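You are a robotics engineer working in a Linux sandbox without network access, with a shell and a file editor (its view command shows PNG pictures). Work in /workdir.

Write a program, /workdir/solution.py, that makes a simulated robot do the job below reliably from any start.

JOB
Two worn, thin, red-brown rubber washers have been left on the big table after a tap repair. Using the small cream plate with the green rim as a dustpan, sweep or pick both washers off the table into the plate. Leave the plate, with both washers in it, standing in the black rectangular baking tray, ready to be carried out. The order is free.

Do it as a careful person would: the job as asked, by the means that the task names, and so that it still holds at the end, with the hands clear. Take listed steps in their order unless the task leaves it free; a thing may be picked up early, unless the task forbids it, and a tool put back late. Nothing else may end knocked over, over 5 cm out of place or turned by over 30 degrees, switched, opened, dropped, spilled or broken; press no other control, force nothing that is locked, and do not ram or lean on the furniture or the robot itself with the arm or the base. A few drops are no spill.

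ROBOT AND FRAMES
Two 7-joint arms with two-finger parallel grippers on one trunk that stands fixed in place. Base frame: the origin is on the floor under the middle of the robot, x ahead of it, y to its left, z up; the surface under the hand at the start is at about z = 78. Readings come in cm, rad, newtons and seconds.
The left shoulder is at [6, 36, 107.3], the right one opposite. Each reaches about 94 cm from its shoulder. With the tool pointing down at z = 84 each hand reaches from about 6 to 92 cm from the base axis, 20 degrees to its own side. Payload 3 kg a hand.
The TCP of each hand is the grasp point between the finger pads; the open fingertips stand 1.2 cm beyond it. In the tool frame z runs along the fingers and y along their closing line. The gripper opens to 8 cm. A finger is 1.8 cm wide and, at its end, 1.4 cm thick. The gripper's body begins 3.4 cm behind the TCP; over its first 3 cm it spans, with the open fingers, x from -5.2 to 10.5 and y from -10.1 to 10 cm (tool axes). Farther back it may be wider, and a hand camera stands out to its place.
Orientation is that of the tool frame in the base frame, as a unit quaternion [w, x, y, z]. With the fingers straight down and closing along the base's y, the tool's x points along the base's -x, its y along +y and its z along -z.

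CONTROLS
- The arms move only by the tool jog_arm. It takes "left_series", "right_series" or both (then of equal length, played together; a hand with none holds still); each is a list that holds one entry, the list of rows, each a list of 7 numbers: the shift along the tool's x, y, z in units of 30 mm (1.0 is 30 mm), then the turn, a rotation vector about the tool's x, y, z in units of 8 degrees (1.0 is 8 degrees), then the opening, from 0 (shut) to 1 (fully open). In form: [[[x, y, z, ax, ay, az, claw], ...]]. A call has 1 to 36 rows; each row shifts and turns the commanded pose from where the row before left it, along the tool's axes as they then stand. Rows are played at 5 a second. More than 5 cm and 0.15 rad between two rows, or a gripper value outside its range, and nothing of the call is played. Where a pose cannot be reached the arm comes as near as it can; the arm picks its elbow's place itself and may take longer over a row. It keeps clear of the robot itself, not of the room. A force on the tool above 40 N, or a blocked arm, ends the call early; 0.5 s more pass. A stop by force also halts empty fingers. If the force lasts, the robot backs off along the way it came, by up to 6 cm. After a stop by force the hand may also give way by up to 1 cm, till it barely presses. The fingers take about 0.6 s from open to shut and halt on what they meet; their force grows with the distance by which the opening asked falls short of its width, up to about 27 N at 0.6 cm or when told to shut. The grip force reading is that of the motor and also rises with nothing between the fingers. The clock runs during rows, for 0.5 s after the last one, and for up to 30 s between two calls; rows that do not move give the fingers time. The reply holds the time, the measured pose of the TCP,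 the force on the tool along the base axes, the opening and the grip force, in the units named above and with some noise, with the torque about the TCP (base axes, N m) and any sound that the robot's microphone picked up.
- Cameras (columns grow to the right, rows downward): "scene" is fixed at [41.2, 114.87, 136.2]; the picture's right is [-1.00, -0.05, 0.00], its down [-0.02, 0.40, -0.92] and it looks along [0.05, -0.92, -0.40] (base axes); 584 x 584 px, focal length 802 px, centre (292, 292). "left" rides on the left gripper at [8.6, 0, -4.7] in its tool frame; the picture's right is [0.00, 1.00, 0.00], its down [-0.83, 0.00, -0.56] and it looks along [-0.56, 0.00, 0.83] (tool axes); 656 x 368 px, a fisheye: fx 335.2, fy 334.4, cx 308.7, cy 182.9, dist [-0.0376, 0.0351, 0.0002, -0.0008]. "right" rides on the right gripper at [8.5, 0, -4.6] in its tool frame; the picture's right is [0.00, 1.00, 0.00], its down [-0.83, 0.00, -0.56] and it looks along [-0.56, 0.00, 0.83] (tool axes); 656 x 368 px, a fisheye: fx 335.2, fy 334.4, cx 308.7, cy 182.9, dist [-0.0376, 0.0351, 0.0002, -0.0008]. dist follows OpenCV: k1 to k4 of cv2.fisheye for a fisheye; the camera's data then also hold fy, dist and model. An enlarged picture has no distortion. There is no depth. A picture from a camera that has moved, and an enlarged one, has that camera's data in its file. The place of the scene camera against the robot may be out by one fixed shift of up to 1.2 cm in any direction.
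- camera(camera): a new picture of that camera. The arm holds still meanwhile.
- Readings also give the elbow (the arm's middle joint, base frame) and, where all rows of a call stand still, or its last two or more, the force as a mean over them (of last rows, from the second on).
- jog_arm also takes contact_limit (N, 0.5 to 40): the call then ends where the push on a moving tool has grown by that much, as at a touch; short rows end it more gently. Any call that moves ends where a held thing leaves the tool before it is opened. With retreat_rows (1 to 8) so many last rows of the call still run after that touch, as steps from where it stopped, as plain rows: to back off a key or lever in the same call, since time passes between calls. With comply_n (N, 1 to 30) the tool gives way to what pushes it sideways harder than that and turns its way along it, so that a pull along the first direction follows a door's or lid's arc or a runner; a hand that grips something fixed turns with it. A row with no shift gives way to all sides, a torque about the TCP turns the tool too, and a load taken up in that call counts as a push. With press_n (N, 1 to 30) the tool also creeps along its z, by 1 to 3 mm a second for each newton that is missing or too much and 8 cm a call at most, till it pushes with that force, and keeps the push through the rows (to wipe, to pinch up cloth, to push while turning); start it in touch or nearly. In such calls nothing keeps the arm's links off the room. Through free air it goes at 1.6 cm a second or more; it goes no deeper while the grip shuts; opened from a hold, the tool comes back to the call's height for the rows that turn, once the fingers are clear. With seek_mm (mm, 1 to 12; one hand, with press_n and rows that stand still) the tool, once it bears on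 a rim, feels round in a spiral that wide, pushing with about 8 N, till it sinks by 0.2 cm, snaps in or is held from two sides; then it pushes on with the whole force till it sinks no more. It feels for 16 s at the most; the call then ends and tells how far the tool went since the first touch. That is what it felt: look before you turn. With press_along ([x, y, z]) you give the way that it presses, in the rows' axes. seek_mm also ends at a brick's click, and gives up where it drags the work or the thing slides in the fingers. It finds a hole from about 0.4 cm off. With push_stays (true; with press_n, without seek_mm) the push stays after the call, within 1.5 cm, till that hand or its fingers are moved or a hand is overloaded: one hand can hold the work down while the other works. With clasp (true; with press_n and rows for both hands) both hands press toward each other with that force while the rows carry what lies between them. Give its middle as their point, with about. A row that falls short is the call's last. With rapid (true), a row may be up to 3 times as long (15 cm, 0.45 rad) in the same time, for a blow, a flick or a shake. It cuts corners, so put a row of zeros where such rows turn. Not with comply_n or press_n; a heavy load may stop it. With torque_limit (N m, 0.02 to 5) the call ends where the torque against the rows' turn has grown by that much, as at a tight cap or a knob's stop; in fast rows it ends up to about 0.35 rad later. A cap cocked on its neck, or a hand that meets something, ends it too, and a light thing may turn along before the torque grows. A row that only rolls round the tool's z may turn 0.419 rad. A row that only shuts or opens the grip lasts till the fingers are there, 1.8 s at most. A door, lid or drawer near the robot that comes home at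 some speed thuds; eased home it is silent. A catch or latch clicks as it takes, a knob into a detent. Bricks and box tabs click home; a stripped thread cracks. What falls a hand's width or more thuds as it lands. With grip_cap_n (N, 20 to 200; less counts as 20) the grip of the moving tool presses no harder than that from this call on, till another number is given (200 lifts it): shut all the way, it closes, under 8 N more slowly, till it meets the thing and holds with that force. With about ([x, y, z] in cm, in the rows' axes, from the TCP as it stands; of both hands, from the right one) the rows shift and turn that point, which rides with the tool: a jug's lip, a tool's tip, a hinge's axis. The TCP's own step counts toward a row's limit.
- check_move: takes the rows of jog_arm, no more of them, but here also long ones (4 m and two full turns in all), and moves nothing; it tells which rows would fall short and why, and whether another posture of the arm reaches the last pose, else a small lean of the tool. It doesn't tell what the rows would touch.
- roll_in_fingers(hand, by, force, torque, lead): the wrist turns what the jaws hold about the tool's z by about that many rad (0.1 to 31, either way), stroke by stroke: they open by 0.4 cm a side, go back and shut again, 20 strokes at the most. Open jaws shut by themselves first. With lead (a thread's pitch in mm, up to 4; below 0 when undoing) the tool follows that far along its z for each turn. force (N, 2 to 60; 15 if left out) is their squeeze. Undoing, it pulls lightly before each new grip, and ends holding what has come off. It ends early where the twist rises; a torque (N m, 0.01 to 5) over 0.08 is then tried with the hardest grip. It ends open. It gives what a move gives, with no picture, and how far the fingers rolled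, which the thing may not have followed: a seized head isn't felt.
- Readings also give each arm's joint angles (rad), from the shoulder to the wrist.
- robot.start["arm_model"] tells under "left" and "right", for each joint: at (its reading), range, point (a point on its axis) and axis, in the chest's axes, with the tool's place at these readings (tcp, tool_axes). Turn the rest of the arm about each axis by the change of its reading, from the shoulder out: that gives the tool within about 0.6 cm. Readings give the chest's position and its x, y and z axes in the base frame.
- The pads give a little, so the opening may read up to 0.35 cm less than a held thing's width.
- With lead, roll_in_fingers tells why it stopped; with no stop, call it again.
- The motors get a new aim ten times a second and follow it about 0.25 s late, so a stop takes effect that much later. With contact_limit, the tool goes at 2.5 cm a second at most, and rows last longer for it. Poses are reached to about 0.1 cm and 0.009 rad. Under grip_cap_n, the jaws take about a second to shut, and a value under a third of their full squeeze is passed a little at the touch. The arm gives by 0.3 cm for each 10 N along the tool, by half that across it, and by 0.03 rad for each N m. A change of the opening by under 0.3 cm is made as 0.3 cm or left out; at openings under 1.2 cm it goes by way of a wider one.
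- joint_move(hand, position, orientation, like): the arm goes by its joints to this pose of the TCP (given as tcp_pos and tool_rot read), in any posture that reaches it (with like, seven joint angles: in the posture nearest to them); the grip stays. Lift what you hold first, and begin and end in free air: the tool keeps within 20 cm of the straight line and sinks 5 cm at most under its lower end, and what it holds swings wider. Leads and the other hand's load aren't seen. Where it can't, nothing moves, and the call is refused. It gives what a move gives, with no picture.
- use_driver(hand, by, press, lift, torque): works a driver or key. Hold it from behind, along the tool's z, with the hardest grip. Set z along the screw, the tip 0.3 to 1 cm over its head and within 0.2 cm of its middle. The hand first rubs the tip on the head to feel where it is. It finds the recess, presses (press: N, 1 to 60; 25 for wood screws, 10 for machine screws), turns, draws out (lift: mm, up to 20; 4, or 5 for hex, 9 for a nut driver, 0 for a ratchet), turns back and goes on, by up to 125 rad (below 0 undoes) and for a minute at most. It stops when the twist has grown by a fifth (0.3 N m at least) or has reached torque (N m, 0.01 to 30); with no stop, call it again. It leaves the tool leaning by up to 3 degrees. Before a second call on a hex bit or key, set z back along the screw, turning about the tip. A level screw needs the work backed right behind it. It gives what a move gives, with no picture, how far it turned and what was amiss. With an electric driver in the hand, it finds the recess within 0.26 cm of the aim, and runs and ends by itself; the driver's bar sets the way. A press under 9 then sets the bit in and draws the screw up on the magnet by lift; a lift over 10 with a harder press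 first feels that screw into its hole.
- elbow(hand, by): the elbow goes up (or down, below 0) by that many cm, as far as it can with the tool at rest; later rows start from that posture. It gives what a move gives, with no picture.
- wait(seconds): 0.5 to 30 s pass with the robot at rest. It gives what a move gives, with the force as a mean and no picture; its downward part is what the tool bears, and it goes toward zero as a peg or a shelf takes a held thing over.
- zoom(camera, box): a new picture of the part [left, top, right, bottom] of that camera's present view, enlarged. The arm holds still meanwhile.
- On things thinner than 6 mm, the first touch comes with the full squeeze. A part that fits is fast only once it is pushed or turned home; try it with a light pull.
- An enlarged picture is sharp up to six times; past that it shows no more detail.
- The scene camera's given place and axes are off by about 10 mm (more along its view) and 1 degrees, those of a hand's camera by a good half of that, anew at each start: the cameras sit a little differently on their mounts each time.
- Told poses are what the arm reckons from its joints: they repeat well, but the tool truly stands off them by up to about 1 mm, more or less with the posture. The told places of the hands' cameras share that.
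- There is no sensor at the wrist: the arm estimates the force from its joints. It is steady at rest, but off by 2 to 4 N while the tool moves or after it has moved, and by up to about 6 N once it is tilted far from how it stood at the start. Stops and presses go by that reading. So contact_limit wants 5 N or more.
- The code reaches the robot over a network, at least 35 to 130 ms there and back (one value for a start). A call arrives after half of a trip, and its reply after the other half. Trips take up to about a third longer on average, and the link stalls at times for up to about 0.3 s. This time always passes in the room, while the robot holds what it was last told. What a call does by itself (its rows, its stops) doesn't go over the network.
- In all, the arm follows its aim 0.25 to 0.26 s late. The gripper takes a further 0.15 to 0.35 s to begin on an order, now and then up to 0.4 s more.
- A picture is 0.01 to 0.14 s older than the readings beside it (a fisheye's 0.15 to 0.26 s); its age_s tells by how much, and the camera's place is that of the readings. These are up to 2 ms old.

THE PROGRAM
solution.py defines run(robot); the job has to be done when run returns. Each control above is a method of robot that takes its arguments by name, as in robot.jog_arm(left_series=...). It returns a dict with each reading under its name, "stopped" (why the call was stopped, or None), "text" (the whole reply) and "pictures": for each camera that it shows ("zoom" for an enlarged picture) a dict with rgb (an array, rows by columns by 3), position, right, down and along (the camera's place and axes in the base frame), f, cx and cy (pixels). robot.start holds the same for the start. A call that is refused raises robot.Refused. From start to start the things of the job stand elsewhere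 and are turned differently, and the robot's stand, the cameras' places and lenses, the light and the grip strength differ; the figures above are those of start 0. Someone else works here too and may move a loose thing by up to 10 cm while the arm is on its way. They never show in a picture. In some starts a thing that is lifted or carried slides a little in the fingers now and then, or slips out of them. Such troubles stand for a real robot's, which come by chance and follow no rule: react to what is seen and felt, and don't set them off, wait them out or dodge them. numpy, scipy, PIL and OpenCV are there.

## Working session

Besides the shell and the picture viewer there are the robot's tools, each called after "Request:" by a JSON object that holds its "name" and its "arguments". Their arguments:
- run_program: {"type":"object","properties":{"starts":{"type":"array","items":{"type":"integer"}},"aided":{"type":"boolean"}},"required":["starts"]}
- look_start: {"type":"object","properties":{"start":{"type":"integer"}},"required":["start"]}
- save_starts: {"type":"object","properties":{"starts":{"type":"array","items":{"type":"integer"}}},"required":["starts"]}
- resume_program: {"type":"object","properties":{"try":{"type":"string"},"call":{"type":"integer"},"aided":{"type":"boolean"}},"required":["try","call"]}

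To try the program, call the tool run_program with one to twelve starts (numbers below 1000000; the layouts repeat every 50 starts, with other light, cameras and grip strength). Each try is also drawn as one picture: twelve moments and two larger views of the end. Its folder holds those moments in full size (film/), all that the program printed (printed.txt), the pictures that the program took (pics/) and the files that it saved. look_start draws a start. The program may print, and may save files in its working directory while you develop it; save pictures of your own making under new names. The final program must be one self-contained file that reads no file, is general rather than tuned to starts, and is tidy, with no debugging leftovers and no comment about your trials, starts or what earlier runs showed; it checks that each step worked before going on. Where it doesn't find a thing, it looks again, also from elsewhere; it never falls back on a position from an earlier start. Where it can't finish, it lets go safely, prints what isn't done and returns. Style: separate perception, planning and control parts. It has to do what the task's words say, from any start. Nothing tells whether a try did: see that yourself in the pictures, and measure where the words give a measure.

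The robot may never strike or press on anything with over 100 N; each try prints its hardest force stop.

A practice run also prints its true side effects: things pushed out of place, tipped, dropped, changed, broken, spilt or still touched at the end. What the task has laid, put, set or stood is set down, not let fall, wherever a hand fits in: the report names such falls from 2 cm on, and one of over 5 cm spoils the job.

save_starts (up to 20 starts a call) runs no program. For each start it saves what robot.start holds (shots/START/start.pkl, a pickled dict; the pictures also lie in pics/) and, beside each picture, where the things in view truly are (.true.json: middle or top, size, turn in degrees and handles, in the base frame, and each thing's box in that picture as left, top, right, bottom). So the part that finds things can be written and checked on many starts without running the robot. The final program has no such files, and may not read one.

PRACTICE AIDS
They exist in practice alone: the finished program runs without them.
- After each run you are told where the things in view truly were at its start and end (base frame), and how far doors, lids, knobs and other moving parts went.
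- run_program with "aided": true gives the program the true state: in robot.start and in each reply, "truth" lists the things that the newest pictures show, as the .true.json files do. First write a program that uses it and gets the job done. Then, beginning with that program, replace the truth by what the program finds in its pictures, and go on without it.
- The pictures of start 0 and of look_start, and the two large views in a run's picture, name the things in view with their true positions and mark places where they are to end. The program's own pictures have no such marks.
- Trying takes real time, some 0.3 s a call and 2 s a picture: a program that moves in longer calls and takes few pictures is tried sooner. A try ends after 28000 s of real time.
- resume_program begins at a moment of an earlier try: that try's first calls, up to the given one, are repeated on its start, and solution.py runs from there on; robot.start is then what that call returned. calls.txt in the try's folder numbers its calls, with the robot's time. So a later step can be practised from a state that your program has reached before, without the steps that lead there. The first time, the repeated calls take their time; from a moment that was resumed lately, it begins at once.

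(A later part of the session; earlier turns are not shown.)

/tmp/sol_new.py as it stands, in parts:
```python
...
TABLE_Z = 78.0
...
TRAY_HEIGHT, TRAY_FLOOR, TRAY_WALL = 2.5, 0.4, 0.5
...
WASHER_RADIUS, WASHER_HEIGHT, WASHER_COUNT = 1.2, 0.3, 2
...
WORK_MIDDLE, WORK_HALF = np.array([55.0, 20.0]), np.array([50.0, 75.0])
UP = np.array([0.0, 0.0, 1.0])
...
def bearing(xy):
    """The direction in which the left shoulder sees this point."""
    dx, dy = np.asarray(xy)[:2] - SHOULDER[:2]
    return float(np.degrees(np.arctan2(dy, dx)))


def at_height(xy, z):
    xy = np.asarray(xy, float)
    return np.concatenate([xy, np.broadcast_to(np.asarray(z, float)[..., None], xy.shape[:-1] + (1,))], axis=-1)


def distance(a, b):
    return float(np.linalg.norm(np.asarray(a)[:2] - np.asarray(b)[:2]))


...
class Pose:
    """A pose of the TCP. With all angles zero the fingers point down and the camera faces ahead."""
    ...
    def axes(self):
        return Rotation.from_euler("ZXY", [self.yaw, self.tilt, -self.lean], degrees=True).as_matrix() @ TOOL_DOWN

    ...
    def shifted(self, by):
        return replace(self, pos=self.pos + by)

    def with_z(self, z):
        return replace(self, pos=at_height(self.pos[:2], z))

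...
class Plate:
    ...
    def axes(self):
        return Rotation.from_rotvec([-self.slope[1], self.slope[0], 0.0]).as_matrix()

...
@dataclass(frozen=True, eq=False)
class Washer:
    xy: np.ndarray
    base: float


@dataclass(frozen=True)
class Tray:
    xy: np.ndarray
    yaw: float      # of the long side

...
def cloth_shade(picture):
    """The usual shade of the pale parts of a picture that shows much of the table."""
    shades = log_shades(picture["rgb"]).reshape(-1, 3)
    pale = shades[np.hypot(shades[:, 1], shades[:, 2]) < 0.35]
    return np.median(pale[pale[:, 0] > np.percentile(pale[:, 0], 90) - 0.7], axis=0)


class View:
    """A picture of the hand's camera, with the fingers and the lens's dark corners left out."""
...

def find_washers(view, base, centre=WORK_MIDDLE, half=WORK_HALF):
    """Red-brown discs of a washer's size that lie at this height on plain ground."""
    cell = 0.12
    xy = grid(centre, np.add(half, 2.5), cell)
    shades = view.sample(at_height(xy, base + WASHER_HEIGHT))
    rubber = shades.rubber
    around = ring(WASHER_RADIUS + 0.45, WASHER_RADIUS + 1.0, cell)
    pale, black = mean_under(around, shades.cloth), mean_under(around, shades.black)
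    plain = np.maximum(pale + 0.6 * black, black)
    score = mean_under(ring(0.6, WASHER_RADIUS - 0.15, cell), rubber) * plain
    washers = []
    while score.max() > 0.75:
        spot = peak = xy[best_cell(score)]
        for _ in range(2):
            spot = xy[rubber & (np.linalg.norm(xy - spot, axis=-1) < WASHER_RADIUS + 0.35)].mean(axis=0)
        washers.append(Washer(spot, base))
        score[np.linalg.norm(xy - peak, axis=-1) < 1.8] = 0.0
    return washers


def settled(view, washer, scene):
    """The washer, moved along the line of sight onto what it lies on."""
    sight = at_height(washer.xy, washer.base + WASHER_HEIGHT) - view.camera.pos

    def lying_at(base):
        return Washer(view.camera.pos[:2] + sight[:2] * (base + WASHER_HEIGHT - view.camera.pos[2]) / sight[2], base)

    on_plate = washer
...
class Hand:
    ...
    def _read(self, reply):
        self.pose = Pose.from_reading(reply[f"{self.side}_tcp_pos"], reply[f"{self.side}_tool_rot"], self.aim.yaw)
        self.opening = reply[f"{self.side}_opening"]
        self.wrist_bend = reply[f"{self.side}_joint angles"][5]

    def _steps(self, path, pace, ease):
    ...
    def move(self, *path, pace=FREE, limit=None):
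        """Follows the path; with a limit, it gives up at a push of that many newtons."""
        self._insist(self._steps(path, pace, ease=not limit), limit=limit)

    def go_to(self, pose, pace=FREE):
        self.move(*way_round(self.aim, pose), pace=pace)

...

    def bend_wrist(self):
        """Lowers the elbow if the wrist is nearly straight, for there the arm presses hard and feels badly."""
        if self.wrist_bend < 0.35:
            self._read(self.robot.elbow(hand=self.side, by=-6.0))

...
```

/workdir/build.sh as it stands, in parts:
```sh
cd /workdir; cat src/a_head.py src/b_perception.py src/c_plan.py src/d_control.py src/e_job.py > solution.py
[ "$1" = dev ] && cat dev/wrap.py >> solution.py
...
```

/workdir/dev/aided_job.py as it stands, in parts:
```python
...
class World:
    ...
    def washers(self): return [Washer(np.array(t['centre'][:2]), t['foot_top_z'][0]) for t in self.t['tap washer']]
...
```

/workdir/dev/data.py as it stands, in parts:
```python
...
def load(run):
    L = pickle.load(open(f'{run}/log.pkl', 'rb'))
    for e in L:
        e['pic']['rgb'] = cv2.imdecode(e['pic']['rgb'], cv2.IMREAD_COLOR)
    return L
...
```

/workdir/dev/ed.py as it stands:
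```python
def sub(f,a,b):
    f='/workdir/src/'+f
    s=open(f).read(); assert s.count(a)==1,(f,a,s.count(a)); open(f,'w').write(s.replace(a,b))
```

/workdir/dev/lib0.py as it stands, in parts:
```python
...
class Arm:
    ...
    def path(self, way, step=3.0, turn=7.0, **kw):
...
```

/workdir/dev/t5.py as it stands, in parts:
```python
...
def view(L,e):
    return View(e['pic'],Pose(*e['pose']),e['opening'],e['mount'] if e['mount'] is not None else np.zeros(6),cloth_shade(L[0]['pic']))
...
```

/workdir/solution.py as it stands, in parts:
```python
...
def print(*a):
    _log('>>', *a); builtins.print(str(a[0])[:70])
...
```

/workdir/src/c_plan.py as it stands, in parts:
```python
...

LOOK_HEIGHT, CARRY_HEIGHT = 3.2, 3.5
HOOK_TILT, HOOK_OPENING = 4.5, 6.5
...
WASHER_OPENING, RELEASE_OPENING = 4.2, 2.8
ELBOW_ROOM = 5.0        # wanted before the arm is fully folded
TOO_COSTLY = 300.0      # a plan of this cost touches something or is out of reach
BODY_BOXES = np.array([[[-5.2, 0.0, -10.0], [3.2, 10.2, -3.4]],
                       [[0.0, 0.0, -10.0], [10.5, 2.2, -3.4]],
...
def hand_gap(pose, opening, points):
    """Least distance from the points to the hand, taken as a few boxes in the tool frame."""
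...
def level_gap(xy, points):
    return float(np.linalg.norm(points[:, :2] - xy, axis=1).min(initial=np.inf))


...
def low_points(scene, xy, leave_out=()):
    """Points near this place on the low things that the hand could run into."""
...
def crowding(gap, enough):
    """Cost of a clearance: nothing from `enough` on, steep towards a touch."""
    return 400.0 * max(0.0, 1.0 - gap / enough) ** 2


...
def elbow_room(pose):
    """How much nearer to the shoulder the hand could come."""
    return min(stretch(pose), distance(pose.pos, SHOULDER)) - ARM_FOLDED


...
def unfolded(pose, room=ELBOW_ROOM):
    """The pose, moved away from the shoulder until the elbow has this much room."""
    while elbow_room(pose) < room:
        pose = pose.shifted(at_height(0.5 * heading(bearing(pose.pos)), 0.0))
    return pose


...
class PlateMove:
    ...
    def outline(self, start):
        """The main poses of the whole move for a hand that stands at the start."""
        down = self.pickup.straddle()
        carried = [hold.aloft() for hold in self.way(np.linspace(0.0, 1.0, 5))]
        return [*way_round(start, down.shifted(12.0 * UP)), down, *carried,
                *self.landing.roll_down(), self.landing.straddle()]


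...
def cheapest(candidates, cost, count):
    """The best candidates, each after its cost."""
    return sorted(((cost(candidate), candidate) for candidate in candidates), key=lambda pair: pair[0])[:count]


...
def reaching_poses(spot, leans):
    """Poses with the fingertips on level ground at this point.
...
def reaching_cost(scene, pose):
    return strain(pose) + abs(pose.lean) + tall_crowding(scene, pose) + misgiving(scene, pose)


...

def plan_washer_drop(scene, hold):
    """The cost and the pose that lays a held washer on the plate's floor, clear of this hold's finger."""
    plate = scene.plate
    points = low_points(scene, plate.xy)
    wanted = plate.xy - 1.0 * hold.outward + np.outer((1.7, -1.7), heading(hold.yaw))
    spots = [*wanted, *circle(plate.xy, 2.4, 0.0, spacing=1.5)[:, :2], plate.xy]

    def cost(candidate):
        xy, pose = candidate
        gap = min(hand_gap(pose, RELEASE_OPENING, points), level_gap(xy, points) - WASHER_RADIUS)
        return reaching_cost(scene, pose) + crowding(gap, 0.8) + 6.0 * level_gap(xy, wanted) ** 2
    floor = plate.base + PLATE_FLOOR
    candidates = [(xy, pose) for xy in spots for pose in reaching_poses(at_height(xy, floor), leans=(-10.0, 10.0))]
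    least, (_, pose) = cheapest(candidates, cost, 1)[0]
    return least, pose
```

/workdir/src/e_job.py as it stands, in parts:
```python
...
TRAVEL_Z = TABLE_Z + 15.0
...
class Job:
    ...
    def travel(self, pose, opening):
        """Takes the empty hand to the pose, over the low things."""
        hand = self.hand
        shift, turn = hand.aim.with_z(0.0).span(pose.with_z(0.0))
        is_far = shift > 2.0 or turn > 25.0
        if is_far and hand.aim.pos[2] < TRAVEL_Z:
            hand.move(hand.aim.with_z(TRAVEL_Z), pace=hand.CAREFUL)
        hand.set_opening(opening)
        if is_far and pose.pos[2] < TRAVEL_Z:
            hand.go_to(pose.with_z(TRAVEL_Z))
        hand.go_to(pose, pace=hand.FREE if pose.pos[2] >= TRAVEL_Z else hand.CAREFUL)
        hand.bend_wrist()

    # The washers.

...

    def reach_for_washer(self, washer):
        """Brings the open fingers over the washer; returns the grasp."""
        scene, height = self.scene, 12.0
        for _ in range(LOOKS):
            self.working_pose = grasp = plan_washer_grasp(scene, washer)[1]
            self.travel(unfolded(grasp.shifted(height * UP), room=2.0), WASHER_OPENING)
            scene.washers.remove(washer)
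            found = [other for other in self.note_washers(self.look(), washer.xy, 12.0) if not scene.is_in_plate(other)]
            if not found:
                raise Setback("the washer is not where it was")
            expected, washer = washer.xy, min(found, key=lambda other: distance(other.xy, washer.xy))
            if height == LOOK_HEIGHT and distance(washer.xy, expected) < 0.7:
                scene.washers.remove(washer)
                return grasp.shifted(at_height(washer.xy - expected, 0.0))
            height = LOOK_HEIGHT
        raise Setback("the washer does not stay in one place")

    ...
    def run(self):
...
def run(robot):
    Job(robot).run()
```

```bash
cd /workdir && nproc && python - <<'E'
import sys; sys.path.insert(0,'dev')
from ed import sub
A,B,C,D,E_=('a_head.py','b_perception.py','c_plan.py','d_control.py','e_job.py')
sub(A,'''class Washer:
    xy: np.ndarray
    base: float
''','''class Washer:
    xy: np.ndarray
    base: float
    facing: np.ndarray = None   # the level axis of one that stands on its edge

    @property
    def is_standing(self):
        return self.facing is not None
''')
sub(B,'''def find_washers(view, base, centre=WORK_MIDDLE, half=WORK_HALF):
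    """Red-brown discs of a washer's size that lie at this height on plain ground."""
''','''def standing_washer(camera, patch, base):
    """The washer on its edge that covers these points of a flat one's upper face, if they have that outline."""
    spot = patch.mean(axis=0)
    slant = (spot - camera.pos[:2]) / (camera.pos[2] - base - WASHER_HEIGHT)
    # Without the share that its height adds along the line of sight, it is wide in one direction only.
    (thin, wide), axes = np.linalg.eigh(4.0 * np.cov(patch.T) / WASHER_RADIUS ** 2 - np.outer(slant, slant))
    if abs(thin) < 0.35 and 0.7 < wide < 1.6:
        return Washer(spot - (WASHER_RADIUS - WASHER_HEIGHT) * slant, base, axes[:, 0])
    return None


def find_washers(view, base, centre=WORK_MIDDLE, half=WORK_HALF):
    """Red-brown discs of a washer's size that lie or stand at this height on plain ground."""
''')
sub(B,'''        score[np.linalg.norm(xy - peak, axis=-1) < 1.8] = 0.0
    return washers
''','''        score[np.linalg.norm(xy - peak, axis=-1) < 1.8] = 0.0
    count, labels = cv2.connectedComponents(np.uint8(rubber & (plain > 0.5)))
    for patch in (labels == label for label in range(1, count)):
        is_new = all(distance(xy[patch].mean(axis=0), washer.xy) > 2.0 for washer in washers)
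        if is_new and patch.sum() * cell ** 2 > 0.5 and plain[patch].mean() > 0.85:
            washers += filter(None, [standing_washer(view.camera, xy[patch], base)])
    return washers
''')
sub(B,'''        return Washer(view.camera.pos[:2] + sight[:2] * (base + WASHER_HEIGHT - view.camera.pos[2]) / sight[2], base)
''','''        return replace(washer, xy=washer.xy + sight[:2] * (base - washer.base) / sight[2], base=base)
''')
sub(C,'''def plan_washer_drop(scene, hold):
''','''def plan_nudge(scene, washer):
    """The two poses between which the shut fingers tip a standing washer over."""
    points = low_points(scene, washer.xy, leave_out=(washer,))
    ends = reaching_poses(at_height(washer.xy, washer.base + 1.2 * WASHER_RADIUS), leans=(12.0, 20.0))
    pushes = [(end.shifted(at_height(run_up * washer.facing, 0.0)), end) for end in ends for run_up in (3.2, -3.2)]

    def cost(push):
        lands_at = washer.xy + 0.45 * (push[1].pos - push[0].pos)[:2]
        gap = min(hand_gap(pose, 0.0, points) for pose in push)
        return reaching_cost(scene, push[0]) + crowding(gap, 1.0) + 0.5 * crowding(level_gap(lands_at, points), 4.0)
    return cheapest(pushes, cost, 1)[0][1]


def plan_washer_drop(scene, hold):
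''')
sub(C,'''ELBOW_ROOM = 5.0        # wanted before the arm is fully folded
''','''ELBOW_ROOM = 5.0        # wanted before the arm is fully folded
TIGHT_ELBOW_ROOM = 10.0     # with less, the forearm only clears the shoulder on one side
''')
sub(D,'''        self.wrist_bend = reply[f"{self.side}_joint angles"][5]
''','''        self.forearm_roll, self.wrist_bend = reply[f"{self.side}_joint angles"][4:6]
''')
sub(D,'''    def bend_wrist(self):
''','''    def swing_elbow_in(self):
        """Takes the elbow to the trunk's side, where the arm can fold farthest. Wants free air round the hand."""
        if self.forearm_roll < 0.3:
            ahead, yaw = np.radians([bearing(self.aim.pos), self.aim.yaw])
            like = np.array([-0.75 - ahead, -0.7, 0.8, 2.75, 0.55, 1.0, yaw - ahead - 0.4])
            orientation = np.roll(Rotation.from_matrix(self.aim.axes).as_quat(), 1)
            with suppress(self.robot.Refused):
                self._read(self.robot.joint_move(hand=self.side, position=self.aim.pos.tolist(),
                                                 orientation=orientation.tolist(), like=like.tolist()))
                self.aim = self.pose

    def bend_wrist(self):
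''')
sub(E_,'''        if is_far and pose.pos[2] < TRAVEL_Z:
            hand.go_to(pose.with_z(TRAVEL_Z))
''','''        if is_far and pose.pos[2] < TRAVEL_Z:
            if elbow_room(pose) < TIGHT_ELBOW_ROOM:
                hand.go_to(unfolded(pose.with_z(TRAVEL_Z + 5.0), TIGHT_ELBOW_ROOM + 2.0))
                hand.swing_elbow_in()
            hand.go_to(pose.with_z(TRAVEL_Z))
''')
sub(E_,'''    def reach_for_washer(self, washer):
''','''    def tip_over(self, washer):
        start, end = plan_nudge(self.scene, washer)
        self.travel(start.shifted(LOOK_HEIGHT * UP), 0.0)
        self.hand.move(start, end, pace=self.hand.SLOW, limit=self.hand.BUMP_N)
        self.hand.move(end.shifted(LOOK_HEIGHT * UP), pace=self.hand.CAREFUL)

    def reach_for_washer(self, washer):
''')
sub(E_,'''            if height == LOOK_HEIGHT and distance(washer.xy, expected) < 0.7:
                scene.washers.remove(washer)
                return grasp.shifted(at_height(washer.xy - expected, 0.0))
            height = LOOK_HEIGHT
''','''            if washer.is_standing:
                self.tip_over(washer)
            elif height == LOOK_HEIGHT and distance(washer.xy, expected) < 0.7:
                scene.washers.remove(washer)
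                return grasp.shifted(at_height(washer.xy - expected, 0.0))
            height = SPOT_HEIGHT if washer.is_standing else LOOK_HEIGHT
''')
sub(E_,"scene, height = self.scene, 12.0","scene, height = self.scene, SPOT_HEIGHT")
sub(C,"LOOK_HEIGHT, CARRY_HEIGHT = 3.2, 3.5","SPOT_HEIGHT, LOOK_HEIGHT, CARRY_HEIGHT = 12.0, 3.2, 3.5")
E
sh build.sh; awk 'length>120' solution.py; cp solution.py /tmp/sol_new.py
cat > dev/stand.py <<'E'
import sys, glob; sys.path[:0]=['/tmp','/workdir/dev']
from sol_new import *
from data import load
from multiprocessing import Pool
cv2.setNumThreads(1)
def one(run):
    try: L=load(run)
    except Exception: return []
    if not L or 'opening' not in L[0]: return []
    cloth=cloth_shade(L[0]['pic']); out=[]
    for e in L:
        if e['tag'] not in ('survey','<genexpr>','reach_for_washer','inspect_plate','tray_from_above') or e['mount'] is None: continue
        pose=Pose(*e['pose']); v=View(e['pic'],pose,e['opening'],e['mount'],cloth)
        ws=find_washers(v,TABLE_Z+TRAY_FLOOR) if e['tag'] not in('reach_for_washer','inspect_plate') else find_washers(v,TABLE_Z+TRAY_FLOOR,pose.pos[:2],18.)
        T=e['truth'].get('tap washer',[])
        out.append(None)
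        for w in ws:
            t=min(T,key=lambda t:distance(t['centre'],w.xy)) if T else None
            if w.is_standing or (t and t['tilt'] in range(60,120)):
                out.append(f"{run[5:]} {e['n']} {e['tag'][:12]} {'STAND' if w.is_standing else 'flat'} {np.round(w.xy,1)} "+(f"facing {np.degrees(np.arctan2(*w.facing[::-1]))%180:.0f} " if w.is_standing else '')+(f"true {t['centre']} tilt {t['tilt']} d {distance(t['centre'],w.xy):.1f}" if t else 'no truth'))
    return out
if __name__=='__main__':
    runs=sorted(r for p in sys.argv[1:] for r in glob.glob('runs/'+p))
    with Pool(4) as P: res=[x for o in P.map(one,runs,1) for x in o]
    print(sum(x is None for x in res),'views'); print('\n'.join(x for x in res if x))
E
timeout 550 python dev/stand.py 036_start8 | head -30
```

```text
2
86 views
036_start8 86 tray_from_ab STAND [ 57.2 -10.7] facing 147 true [57.1, -10.9, 79.2] tilt 90 d 0.2
036_start8 89 inspect_plat STAND [ 57.1 -10.9] facing 147 true [57.1, -10.9, 79.2] tilt 90 d 0.0
036_start8 92 <genexpr> STAND [ 57.1 -10.8] facing 149 true [57.1, -10.9, 79.2] tilt 90 d 0.1
036_start8 95 <genexpr> flat [ 57.5 -11.5] true [57.1, -10.9, 79.2] tilt 90 d 0.8
036_start8 101 reach_for_wa STAND [ 57.2 -10.9] facing 148 true [57.1, -10.9, 79.2] tilt 90 d 0.1
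036_start8 107 tray_from_ab STAND [ 57.2 -10.8] facing 146 true [57.1, -10.9, 79.2] tilt 90 d 0.1
036_start8 110 inspect_plat STAND [ 57.  -10.9] facing 146 true [57.1, -10.9, 79.2] tilt 90 d 0.1
036_start8 113 <genexpr> STAND [ 57.1 -10.8] facing 145 true [57.1, -10.9, 79.2] tilt 90 d 0.1
036_start8 116 <genexpr> flat [ 57.5 -11.5] true [57.1, -10.9, 79.2] tilt 90 d 0.7
036_start8 122 reach_for_wa STAND [ 57.2 -10.9] facing 146 true [57.1, -10.9, 79.2] tilt 90 d 0.1
036_start8 128 tray_from_ab STAND [ 57.2 -10.8] facing 145 true [57.1, -10.9, 79.2] tilt 90 d 0.2
036_start8 131 inspect_plat STAND [ 57.1 -10.8] facing 146 true [57.1, -10.9, 79.2] tilt 90 d 0.1
036_start8 134 <genexpr> STAND [ 57.1 -10.8] facing 146 true [57.1, -10.9, 79.2] tilt 90 d 0.1
036_start8 137 <genexpr> flat [ 57.5 -11.5] true [57.1, -10.9, 79.2] tilt 90 d 0.7
036_start8 143 reach_for_wa STAND [ 57.2 -10.9] facing 148 true [57.1, -10.9, 79.2] tilt 90 d 0.1
036_start8 149 tray_from_ab STAND [ 57.2 -10.8] facing 145 true [57.1, -10.9, 79.2] tilt 90 d 0.2
036_start8 152 inspect_plat STAND [ 57.1 -10.9] facing 147 true [57.1, -10.9, 79.2] tilt 90 d 0.0
036_start8 155 <genexpr> STAND [ 57.1 -10.8] facing 149 true [57.1, -10.9, 79.2] tilt 90 d 0.1
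036_start8 158 <genexpr> flat [ 57.5 -11.5] true [57.1, -10.9, 79.2] tilt 90 d 0.7
036_start8 164 reach_for_wa STAND [ 57.2 -10.9] facing 146 true [57.1, -10.9, 79.2] tilt 90 d 0.1
036_start8 170 tray_from_ab STAND [ 57.2 -10.8] facing 145 true [57.1, -10.9, 79.2] tilt 90 d 0.1
036_start8 173 inspect_plat STAND [ 57.1 -10.9] facing 146 true [57.1, -10.9, 79.2] tilt 90 d 0.0
036_start8 176 <genexpr> STAND [ 57.1 -10.8] facing 144 true [57.1, -10.9, 79.2] tilt 90 d 0.1
036_start8 179 <genexpr> flat [ 57.5 -11.5] true [57.1, -10.9, 79.2] tilt 90 d 0.7
036_start8 185 reach_for_wa STAND [ 57.2 -10.9] facing 148 true [57.1, -10.9, 79.2] tilt 90 d 0.1
036_start8 191 tray_from_ab STAND [ 57.2 -10.8] facing 146 true [57.1, -10.9, 79.2] tilt 90 d 0.2
036_start8 194 inspect_plat STAND [ 57.1 -10.9] facing 147 true [57.1, -10.9, 79.2] tilt 90 d 0.0
036_start8 197 <genexpr> STAND [ 57.1 -10.8] facing 145 true [57.1, -10.9, 79.2] tilt 90 d 0.1
036_start8 200 <genexpr> STAND [ 57.1 -10.6] facing 144 true [57.1, -10.9, 79.2] tilt 90 d 0.3
```

```bash
cd /workdir && time timeout 570 python dev/stand.py '02[1-6]_*' '033_*' > /tmp/stand.txt; wc -l /tmp/stand.txt; head -50 /tmp/stand.txt
```

```text
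24 /tmp/stand.txt
825 views
021_start60 19 survey STAND [45.   0.4] facing 104 true [45.0, -1.1, 78.1] tilt 0 d 1.5
023_start53 21 survey STAND [58.2  4.5] facing 123 true [59.1, 3.5, 78.1] tilt 0 d 1.3
024_start59 21 survey STAND [56.9  3.2] facing 120 true [57.5, 1.9, 78.1] tilt 0 d 1.4
024_start59 21 survey STAND [61.9  2.3] facing 122 true [62.6, 1.0, 78.1] tilt 0 d 1.5
024_start67 19 survey STAND [46.   0.1] facing 105 true [46.5, -0.9, 78.1] tilt 0 d 1.1
025_start78 21 survey STAND [63.7 -1.4] facing 122 true [64.8, -1.9, 78.1] tilt 0 d 1.2
025_start78 170 tray_from_ab STAND [63.7  7.6] facing 85 true [63.9, 8.7, 80.5] tilt 19 d 1.1
025_start78 196 tray_from_ab STAND [63.6  7.6] facing 83 true [63.9, 8.7, 80.5] tilt 19 d 1.1
025_start78 205 tray_from_ab STAND [63.6  7.6] facing 82 true [63.9, 8.7, 80.5] tilt 19 d 1.1
025_start78 277 tray_from_ab STAND [63.5  7.5] facing 82 true [63.8, 8.5, 80.5] tilt 19 d 1.0
025_start78 286 tray_from_ab STAND [63.5  7.5] facing 84 true [63.8, 8.5, 80.5] tilt 19 d 1.0
025_start78 321 tray_from_ab STAND [63.5  7.5] facing 83 true [63.7, 8.5, 80.5] tilt 19 d 1.0
025_start78 330 tray_from_ab STAND [63.5  7.5] facing 84 true [63.7, 8.5, 80.5] tilt 19 d 1.0
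025_start78 356 tray_from_ab STAND [63.5  7.5] facing 85 true [63.7, 8.5, 80.5] tilt 19 d 1.0
025_start78 391 tray_from_ab STAND [61.3 10.3] facing 78 true [61.6, 11.4, 80.7] tilt 19 d 1.1
025_start78 391 tray_from_ab STAND [63.4  7.5] facing 83 true [63.7, 8.4, 80.4] tilt 19 d 1.0
025_start78 426 tray_from_ab STAND [63.4  7.5] facing 82 true [63.7, 8.4, 80.4] tilt 19 d 1.0
025_start78 452 tray_from_ab STAND [63.3  7.4] facing 82 true [63.5, 8.3, 80.4] tilt 19 d 1.0
025_start78 461 tray_from_ab STAND [63.3  7.4] facing 83 true [63.5, 8.3, 80.4] tilt 19 d 0.9
025_start78 473 tray_from_ab STAND [63.2  7.4] facing 81 true [63.5, 8.3, 80.4] tilt 19 d 0.9
025_start78 505 tray_from_ab STAND [63.2  7.4] facing 82 true [63.5, 8.3, 80.4] tilt 19 d 1.0
026_start105 21 survey STAND [59.4  3.6] facing 121 true [60.5, 2.7, 78.1] tilt 0 d 1.5
026_start78 21 survey STAND [63.8 -1.2] facing 123 true [64.8, -1.9, 78.1] tilt 0 d 1.2
real	1m31.299s
user	2m42.633s
sys	0m10.210s
```

```bash
cd /workdir && ls && cat build.sh && wc -l src/*.py && cat src/a_head.py
```

```text
build.sh
dev
pics
runs
shots
solution.py
src
src_015
src_017
src_024
src_028
src_032
start0
cd /workdir; cat src/a_head.py src/b_perception.py src/c_plan.py src/d_control.py src/e_job.py > solution.py
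[ "$1" = dev ] && cat dev/wrap.py >> solution.py
[ -n "$2" ] && cat dev/hack_$2.py >> solution.py
python -c "import solution" 2>&1 | tail -3; rm -f log.txt
  254 src/a_head.py
  359 src/b_perception.py
  387 src/c_plan.py
  150 src/d_control.py
  365 src/e_job.py
 1515 total
"""Pick both tap washers into the small plate and stand the plate in the baking tray.

The left hand does the work and looks with its own camera. It lays the washers in the
plate one by one. As it is too wide to pinch the plate level, it then hooks the plate's
lip, rolls the plate up a little on its foot, carries it low and rolls it down in the
tray. Before each part it looks how things stand, so a part that goes amiss is redone.

Lengths are in cm and angles in degrees, in the base frame.
"""
from contextlib import suppress
from dataclasses import dataclass, field, replace
from itertools import product

import cv2
import numpy as np
from scipy.ndimage import gaussian_filter1d
from scipy.optimize import least_squares
from scipy.spatial.transform import Rotation

# The things. Heights count from a thing's underside.
TABLE_Z = 78.0
PLATE_RADIUS, PLATE_HEIGHT = 9.5, 2.4
PLATE_FOOT_RADIUS, PLATE_FLOOR = 5.2, 0.5
WELL_RADIUS, RIM_SLOPE = 6.3, 15.0
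LIP_HEIGHT = 2.0                        # of the lip's underside
BAND_RADIUS, BAND_HEIGHT = 9.3, 2.2     # the green band on the lip
PLATE_PROFILE = ((0.0, PLATE_FLOOR), (4.7, PLATE_FLOOR), (5.5, 1.0), (6.5, 1.6), (8.0, 2.0),
                 (PLATE_RADIUS, PLATE_HEIGHT))      # radius and height along its upper face
TRAY_HALF = np.array([17.0, 13.0])
TRAY_HEIGHT, TRAY_FLOOR, TRAY_WALL = 2.5, 0.4, 0.5
TRAY_FLARE = 0.2                        # how far the walls lean out for each cm of height
WASHER_RADIUS, WASHER_HEIGHT, WASHER_COUNT = 1.2, 0.3, 2
LOW_HEIGHT, TALL_HEIGHT = 2.7, 55.0     # allowed for other things on the table

# The robot.
SHOULDER = np.array([6.0, 36.0, 107.3])
ARM_LENGTH, ARM_FOLDED = 71.9, 17.0     # from the shoulder to the wrist, at the most and at the least
WRIST_BEHIND, WRIST_BESIDE = 20.7, 8.8  # the wrist against the TCP and the tool's axis
FINGERTIP, FINGER_WIDTH, FINGER_THICKNESS, FULL_OPENING = 1.25, 1.8, 1.4, 8.0
TOOL_DOWN = np.diag([-1.0, 1.0, -1.0])
WORK_MIDDLE, WORK_HALF = np.array([55.0, 20.0]), np.array([50.0, 75.0])
UP = np.array([0.0, 0.0, 1.0])


class Setback(Exception):
    """A step did not work out; the job may be taken up again after a new look."""


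class OutOfReach(Setback):
    """The arm fell short of a pose."""


# --------------------------------------------------------------------------- geometry

def sin(angle):
    return np.sin(np.radians(angle))


def cos(angle):
    return np.cos(np.radians(angle))


def wrap(angle):
    return (angle + 180.0) % 360.0 - 180.0


def heading(angle):
    """Level unit vector(s) at this angle from the base's x."""
    return np.stack([cos(angle), sin(angle)], axis=-1)


def bearing(xy):
    """The direction in which the left shoulder sees this point."""
    dx, dy = np.asarray(xy)[:2] - SHOULDER[:2]
    return float(np.degrees(np.arctan2(dy, dx)))


def at_height(xy, z):
    xy = np.asarray(xy, float)
    return np.concatenate([xy, np.broadcast_to(np.asarray(z, float)[..., None], xy.shape[:-1] + (1,))], axis=-1)


def distance(a, b):
    return float(np.linalg.norm(np.asarray(a)[:2] - np.asarray(b)[:2]))


def finger_boxes(opening):
    """One finger as boxes (lowest and highest corner) in the tool frame; the other is its mirror image."""
    half = opening / 2
    return np.array([[[-0.9, half, -0.8], [0.9, half + FINGER_THICKNESS, FINGERTIP]],
                     [[-1.0, half, -1.6], [1.0, half + 2.0, -0.8]],
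                     [[-1.1, half, -3.4], [1.1, half + 2.7, -1.6]]])


@dataclass(frozen=True)
class Pose:
    """A pose of the TCP. With all angles zero the fingers point down and the camera faces ahead."""
    pos: np.ndarray
    yaw: float = 0.0    # where the camera faces; never wrapped, so it keeps track of the wrist's wind-up
    tilt: float = 0.0   # the fingers swing to the camera's left
    lean: float = 0.0   # the fingers swing the way the camera faces

    @property
    def axes(self):
        return Rotation.from_euler("ZXY", [self.yaw, self.tilt, -self.lean], degrees=True).as_matrix() @ TOOL_DOWN

    @staticmethod
    def from_reading(pos, quaternion, near_yaw):
        axes = Rotation.from_quat(np.roll(quaternion, -1)).as_matrix()
        yaw, tilt, pitch = Rotation.from_matrix(axes @ TOOL_DOWN).as_euler("ZXY", degrees=True)
        return Pose(np.array(pos, float), near_yaw + wrap(yaw - near_yaw), tilt, -pitch)

    def shifted(self, by):
        return replace(self, pos=self.pos + by)

    def with_z(self, z):
        return replace(self, pos=at_height(self.pos[:2], z))

    def blend(self, other, share):
        return Pose(*(a + share * (b - a) for a, b in zip(vars(self).values(), vars(other).values())))

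    def span(self, other):
        """Shift and turn on the way to the other pose."""
        turn = np.linalg.norm([other.yaw - self.yaw, other.tilt - self.tilt, other.lean - self.lean])
        return float(np.linalg.norm(other.pos - self.pos)), float(turn)


@dataclass(frozen=True, eq=False)
class Plate:
    xy: np.ndarray
    base: float     # height of the middle of its foot
    slope: tuple = (0.0, 0.0)   # the level part of its axis, which points downhill

    @property
    def axes(self):
        return Rotation.from_rotvec([-self.slope[1], self.slope[0], 0.0]).as_matrix()

    @property
    def band_centre(self):
        return at_height(self.xy, self.base) + BAND_HEIGHT * self.axes[:, 2]

    def band(self, angles, radius=BAND_RADIUS):
        """Points of the band in these directions from its middle."""
        return self.band_centre + radius * heading(angles) @ self.axes.T[:2]

    def swung(self, pivot, angle):
        """The sloping plate after its low side has sunk by this angle about the pivot."""
        downhill = np.array(self.slope) / np.linalg.norm(self.slope)
        turn = Rotation.from_rotvec(angle * np.array([-downhill[1], downhill[0], 0.0]), degrees=True)
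        foot = pivot + turn.apply(at_height(self.xy, self.base) - pivot)
        return Plate(foot[:2], foot[2], tuple(self.slope + np.radians(angle) * downhill))

    @property
    def is_level(self):
        return np.linalg.norm(self.slope) < sin(1.8)

    def surface(self, xy):
        """Height of the plate's upper face at this place."""
        offset = xy - self.xy
        return self.base + np.interp(np.linalg.norm(offset), *zip(*PLATE_PROFILE)) - offset @ self.slope


@dataclass(frozen=True, eq=False)
class Washer:
    xy: np.ndarray
    base: float
    facing: np.ndarray = None   # the level axis of one that stands on its edge

    @property
    def is_standing(self):
        return self.facing is not None


@dataclass(frozen=True)
class Tray:
    xy: np.ndarray
    yaw: float      # of the long side

    @property
    def axes(self):
        return np.array([heading(self.yaw), heading(self.yaw + 90.0)])

    def room_around(self, xy):
        """Distance from points to the nearest wall's inner face; negative outside."""
        local = (np.asarray(xy) - self.xy) @ self.axes.T
        spare = TRAY_HALF - TRAY_WALL - np.abs(local)
        return np.maximum(spare.min(axis=-1), 0.0) - np.linalg.norm(np.minimum(spare, 0.0), axis=-1)

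    def outline(self, spacing=0.5, spare_corner=0.0):
        """Points along the outer walls and their outward normals."""
        points, normals = [], []
        for axis in (0, 1):
            half = TRAY_HALF[1 - axis] - spare_corner
            run = np.linspace(-half, half, int(2 * half / spacing) + 1)[:, None] * self.axes[1 - axis]
            for normal in (self.axes[axis], -self.axes[axis]):
                points.append(self.xy + TRAY_HALF[axis] * normal + run)
                normals.append(np.broadcast_to(normal, run.shape))
        return np.vstack(points), np.vstack(normals)


@dataclass(frozen=True)
class Surroundings:
    table: np.ndarray   # corners of the cloth's outline
    low: np.ndarray     # points on low things that are not part of the job
    tall: np.ndarray    # points on tall ones

    def room_around(self, xy):
        """Distance from a point to the table's edge; negative outside."""
        return cv2.pointPolygonTest(np.float32(self.table), (float(xy[0]), float(xy[1])), True)


@dataclass
class Scene:
    """Where the things were last seen."""
    plate: Plate = None
    tray: Tray = None
    washers: list = field(default_factory=list)
    surroundings: Surroundings = None
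    mishaps: list = field(default_factory=list)     # poses of the hand from which a step went amiss

    def is_in_plate(self, washer):
        return distance(washer.xy, self.plate.xy) < WELL_RADIUS

    def is_on_plate(self, washer):
        return distance(washer.xy, self.plate.xy) < PLATE_RADIUS and washer.base > self.plate.base + PLATE_FLOOR / 2

    @property
    def loose_washers(self):
        return [washer for washer in self.washers if not self.is_in_plate(washer)]

    @property
    def washers_missing(self):
        return WASHER_COUNT - sum(map(self.is_in_plate, self.washers))

    @property
    def plate_in_tray(self):
        return self.tray.room_around(self.plate.xy) > PLATE_RADIUS + 0.5

    @property
    def plate_is_perched(self):
        """Whether the plate leans on something or lies across the tray's wall."""
        outside = self.tray.room_around(self.plate.xy) < -PLATE_RADIUS
        return not (self.plate.is_level and (outside or self.plate_in_tray))

    def shortfalls(self):
        """What is not done yet, in words."""
        if self.plate is None or self.tray is None:
            return ["the plate and the tray are not both found, so no washer is picked up"]
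        wanting = {f"{self.washers_missing} of the {WASHER_COUNT} washers not in the plate": self.washers_missing > 0,
                   "the plate does not stand in the tray": self.plate_is_perched or not self.plate_in_tray}
        return [words for words, is_so in wanting.items() if is_so]

    def ground_at(self, xy):
        return TABLE_Z + TRAY_FLOOR * (self.tray is not None and self.tray.room_around(xy) > 0.0)
```

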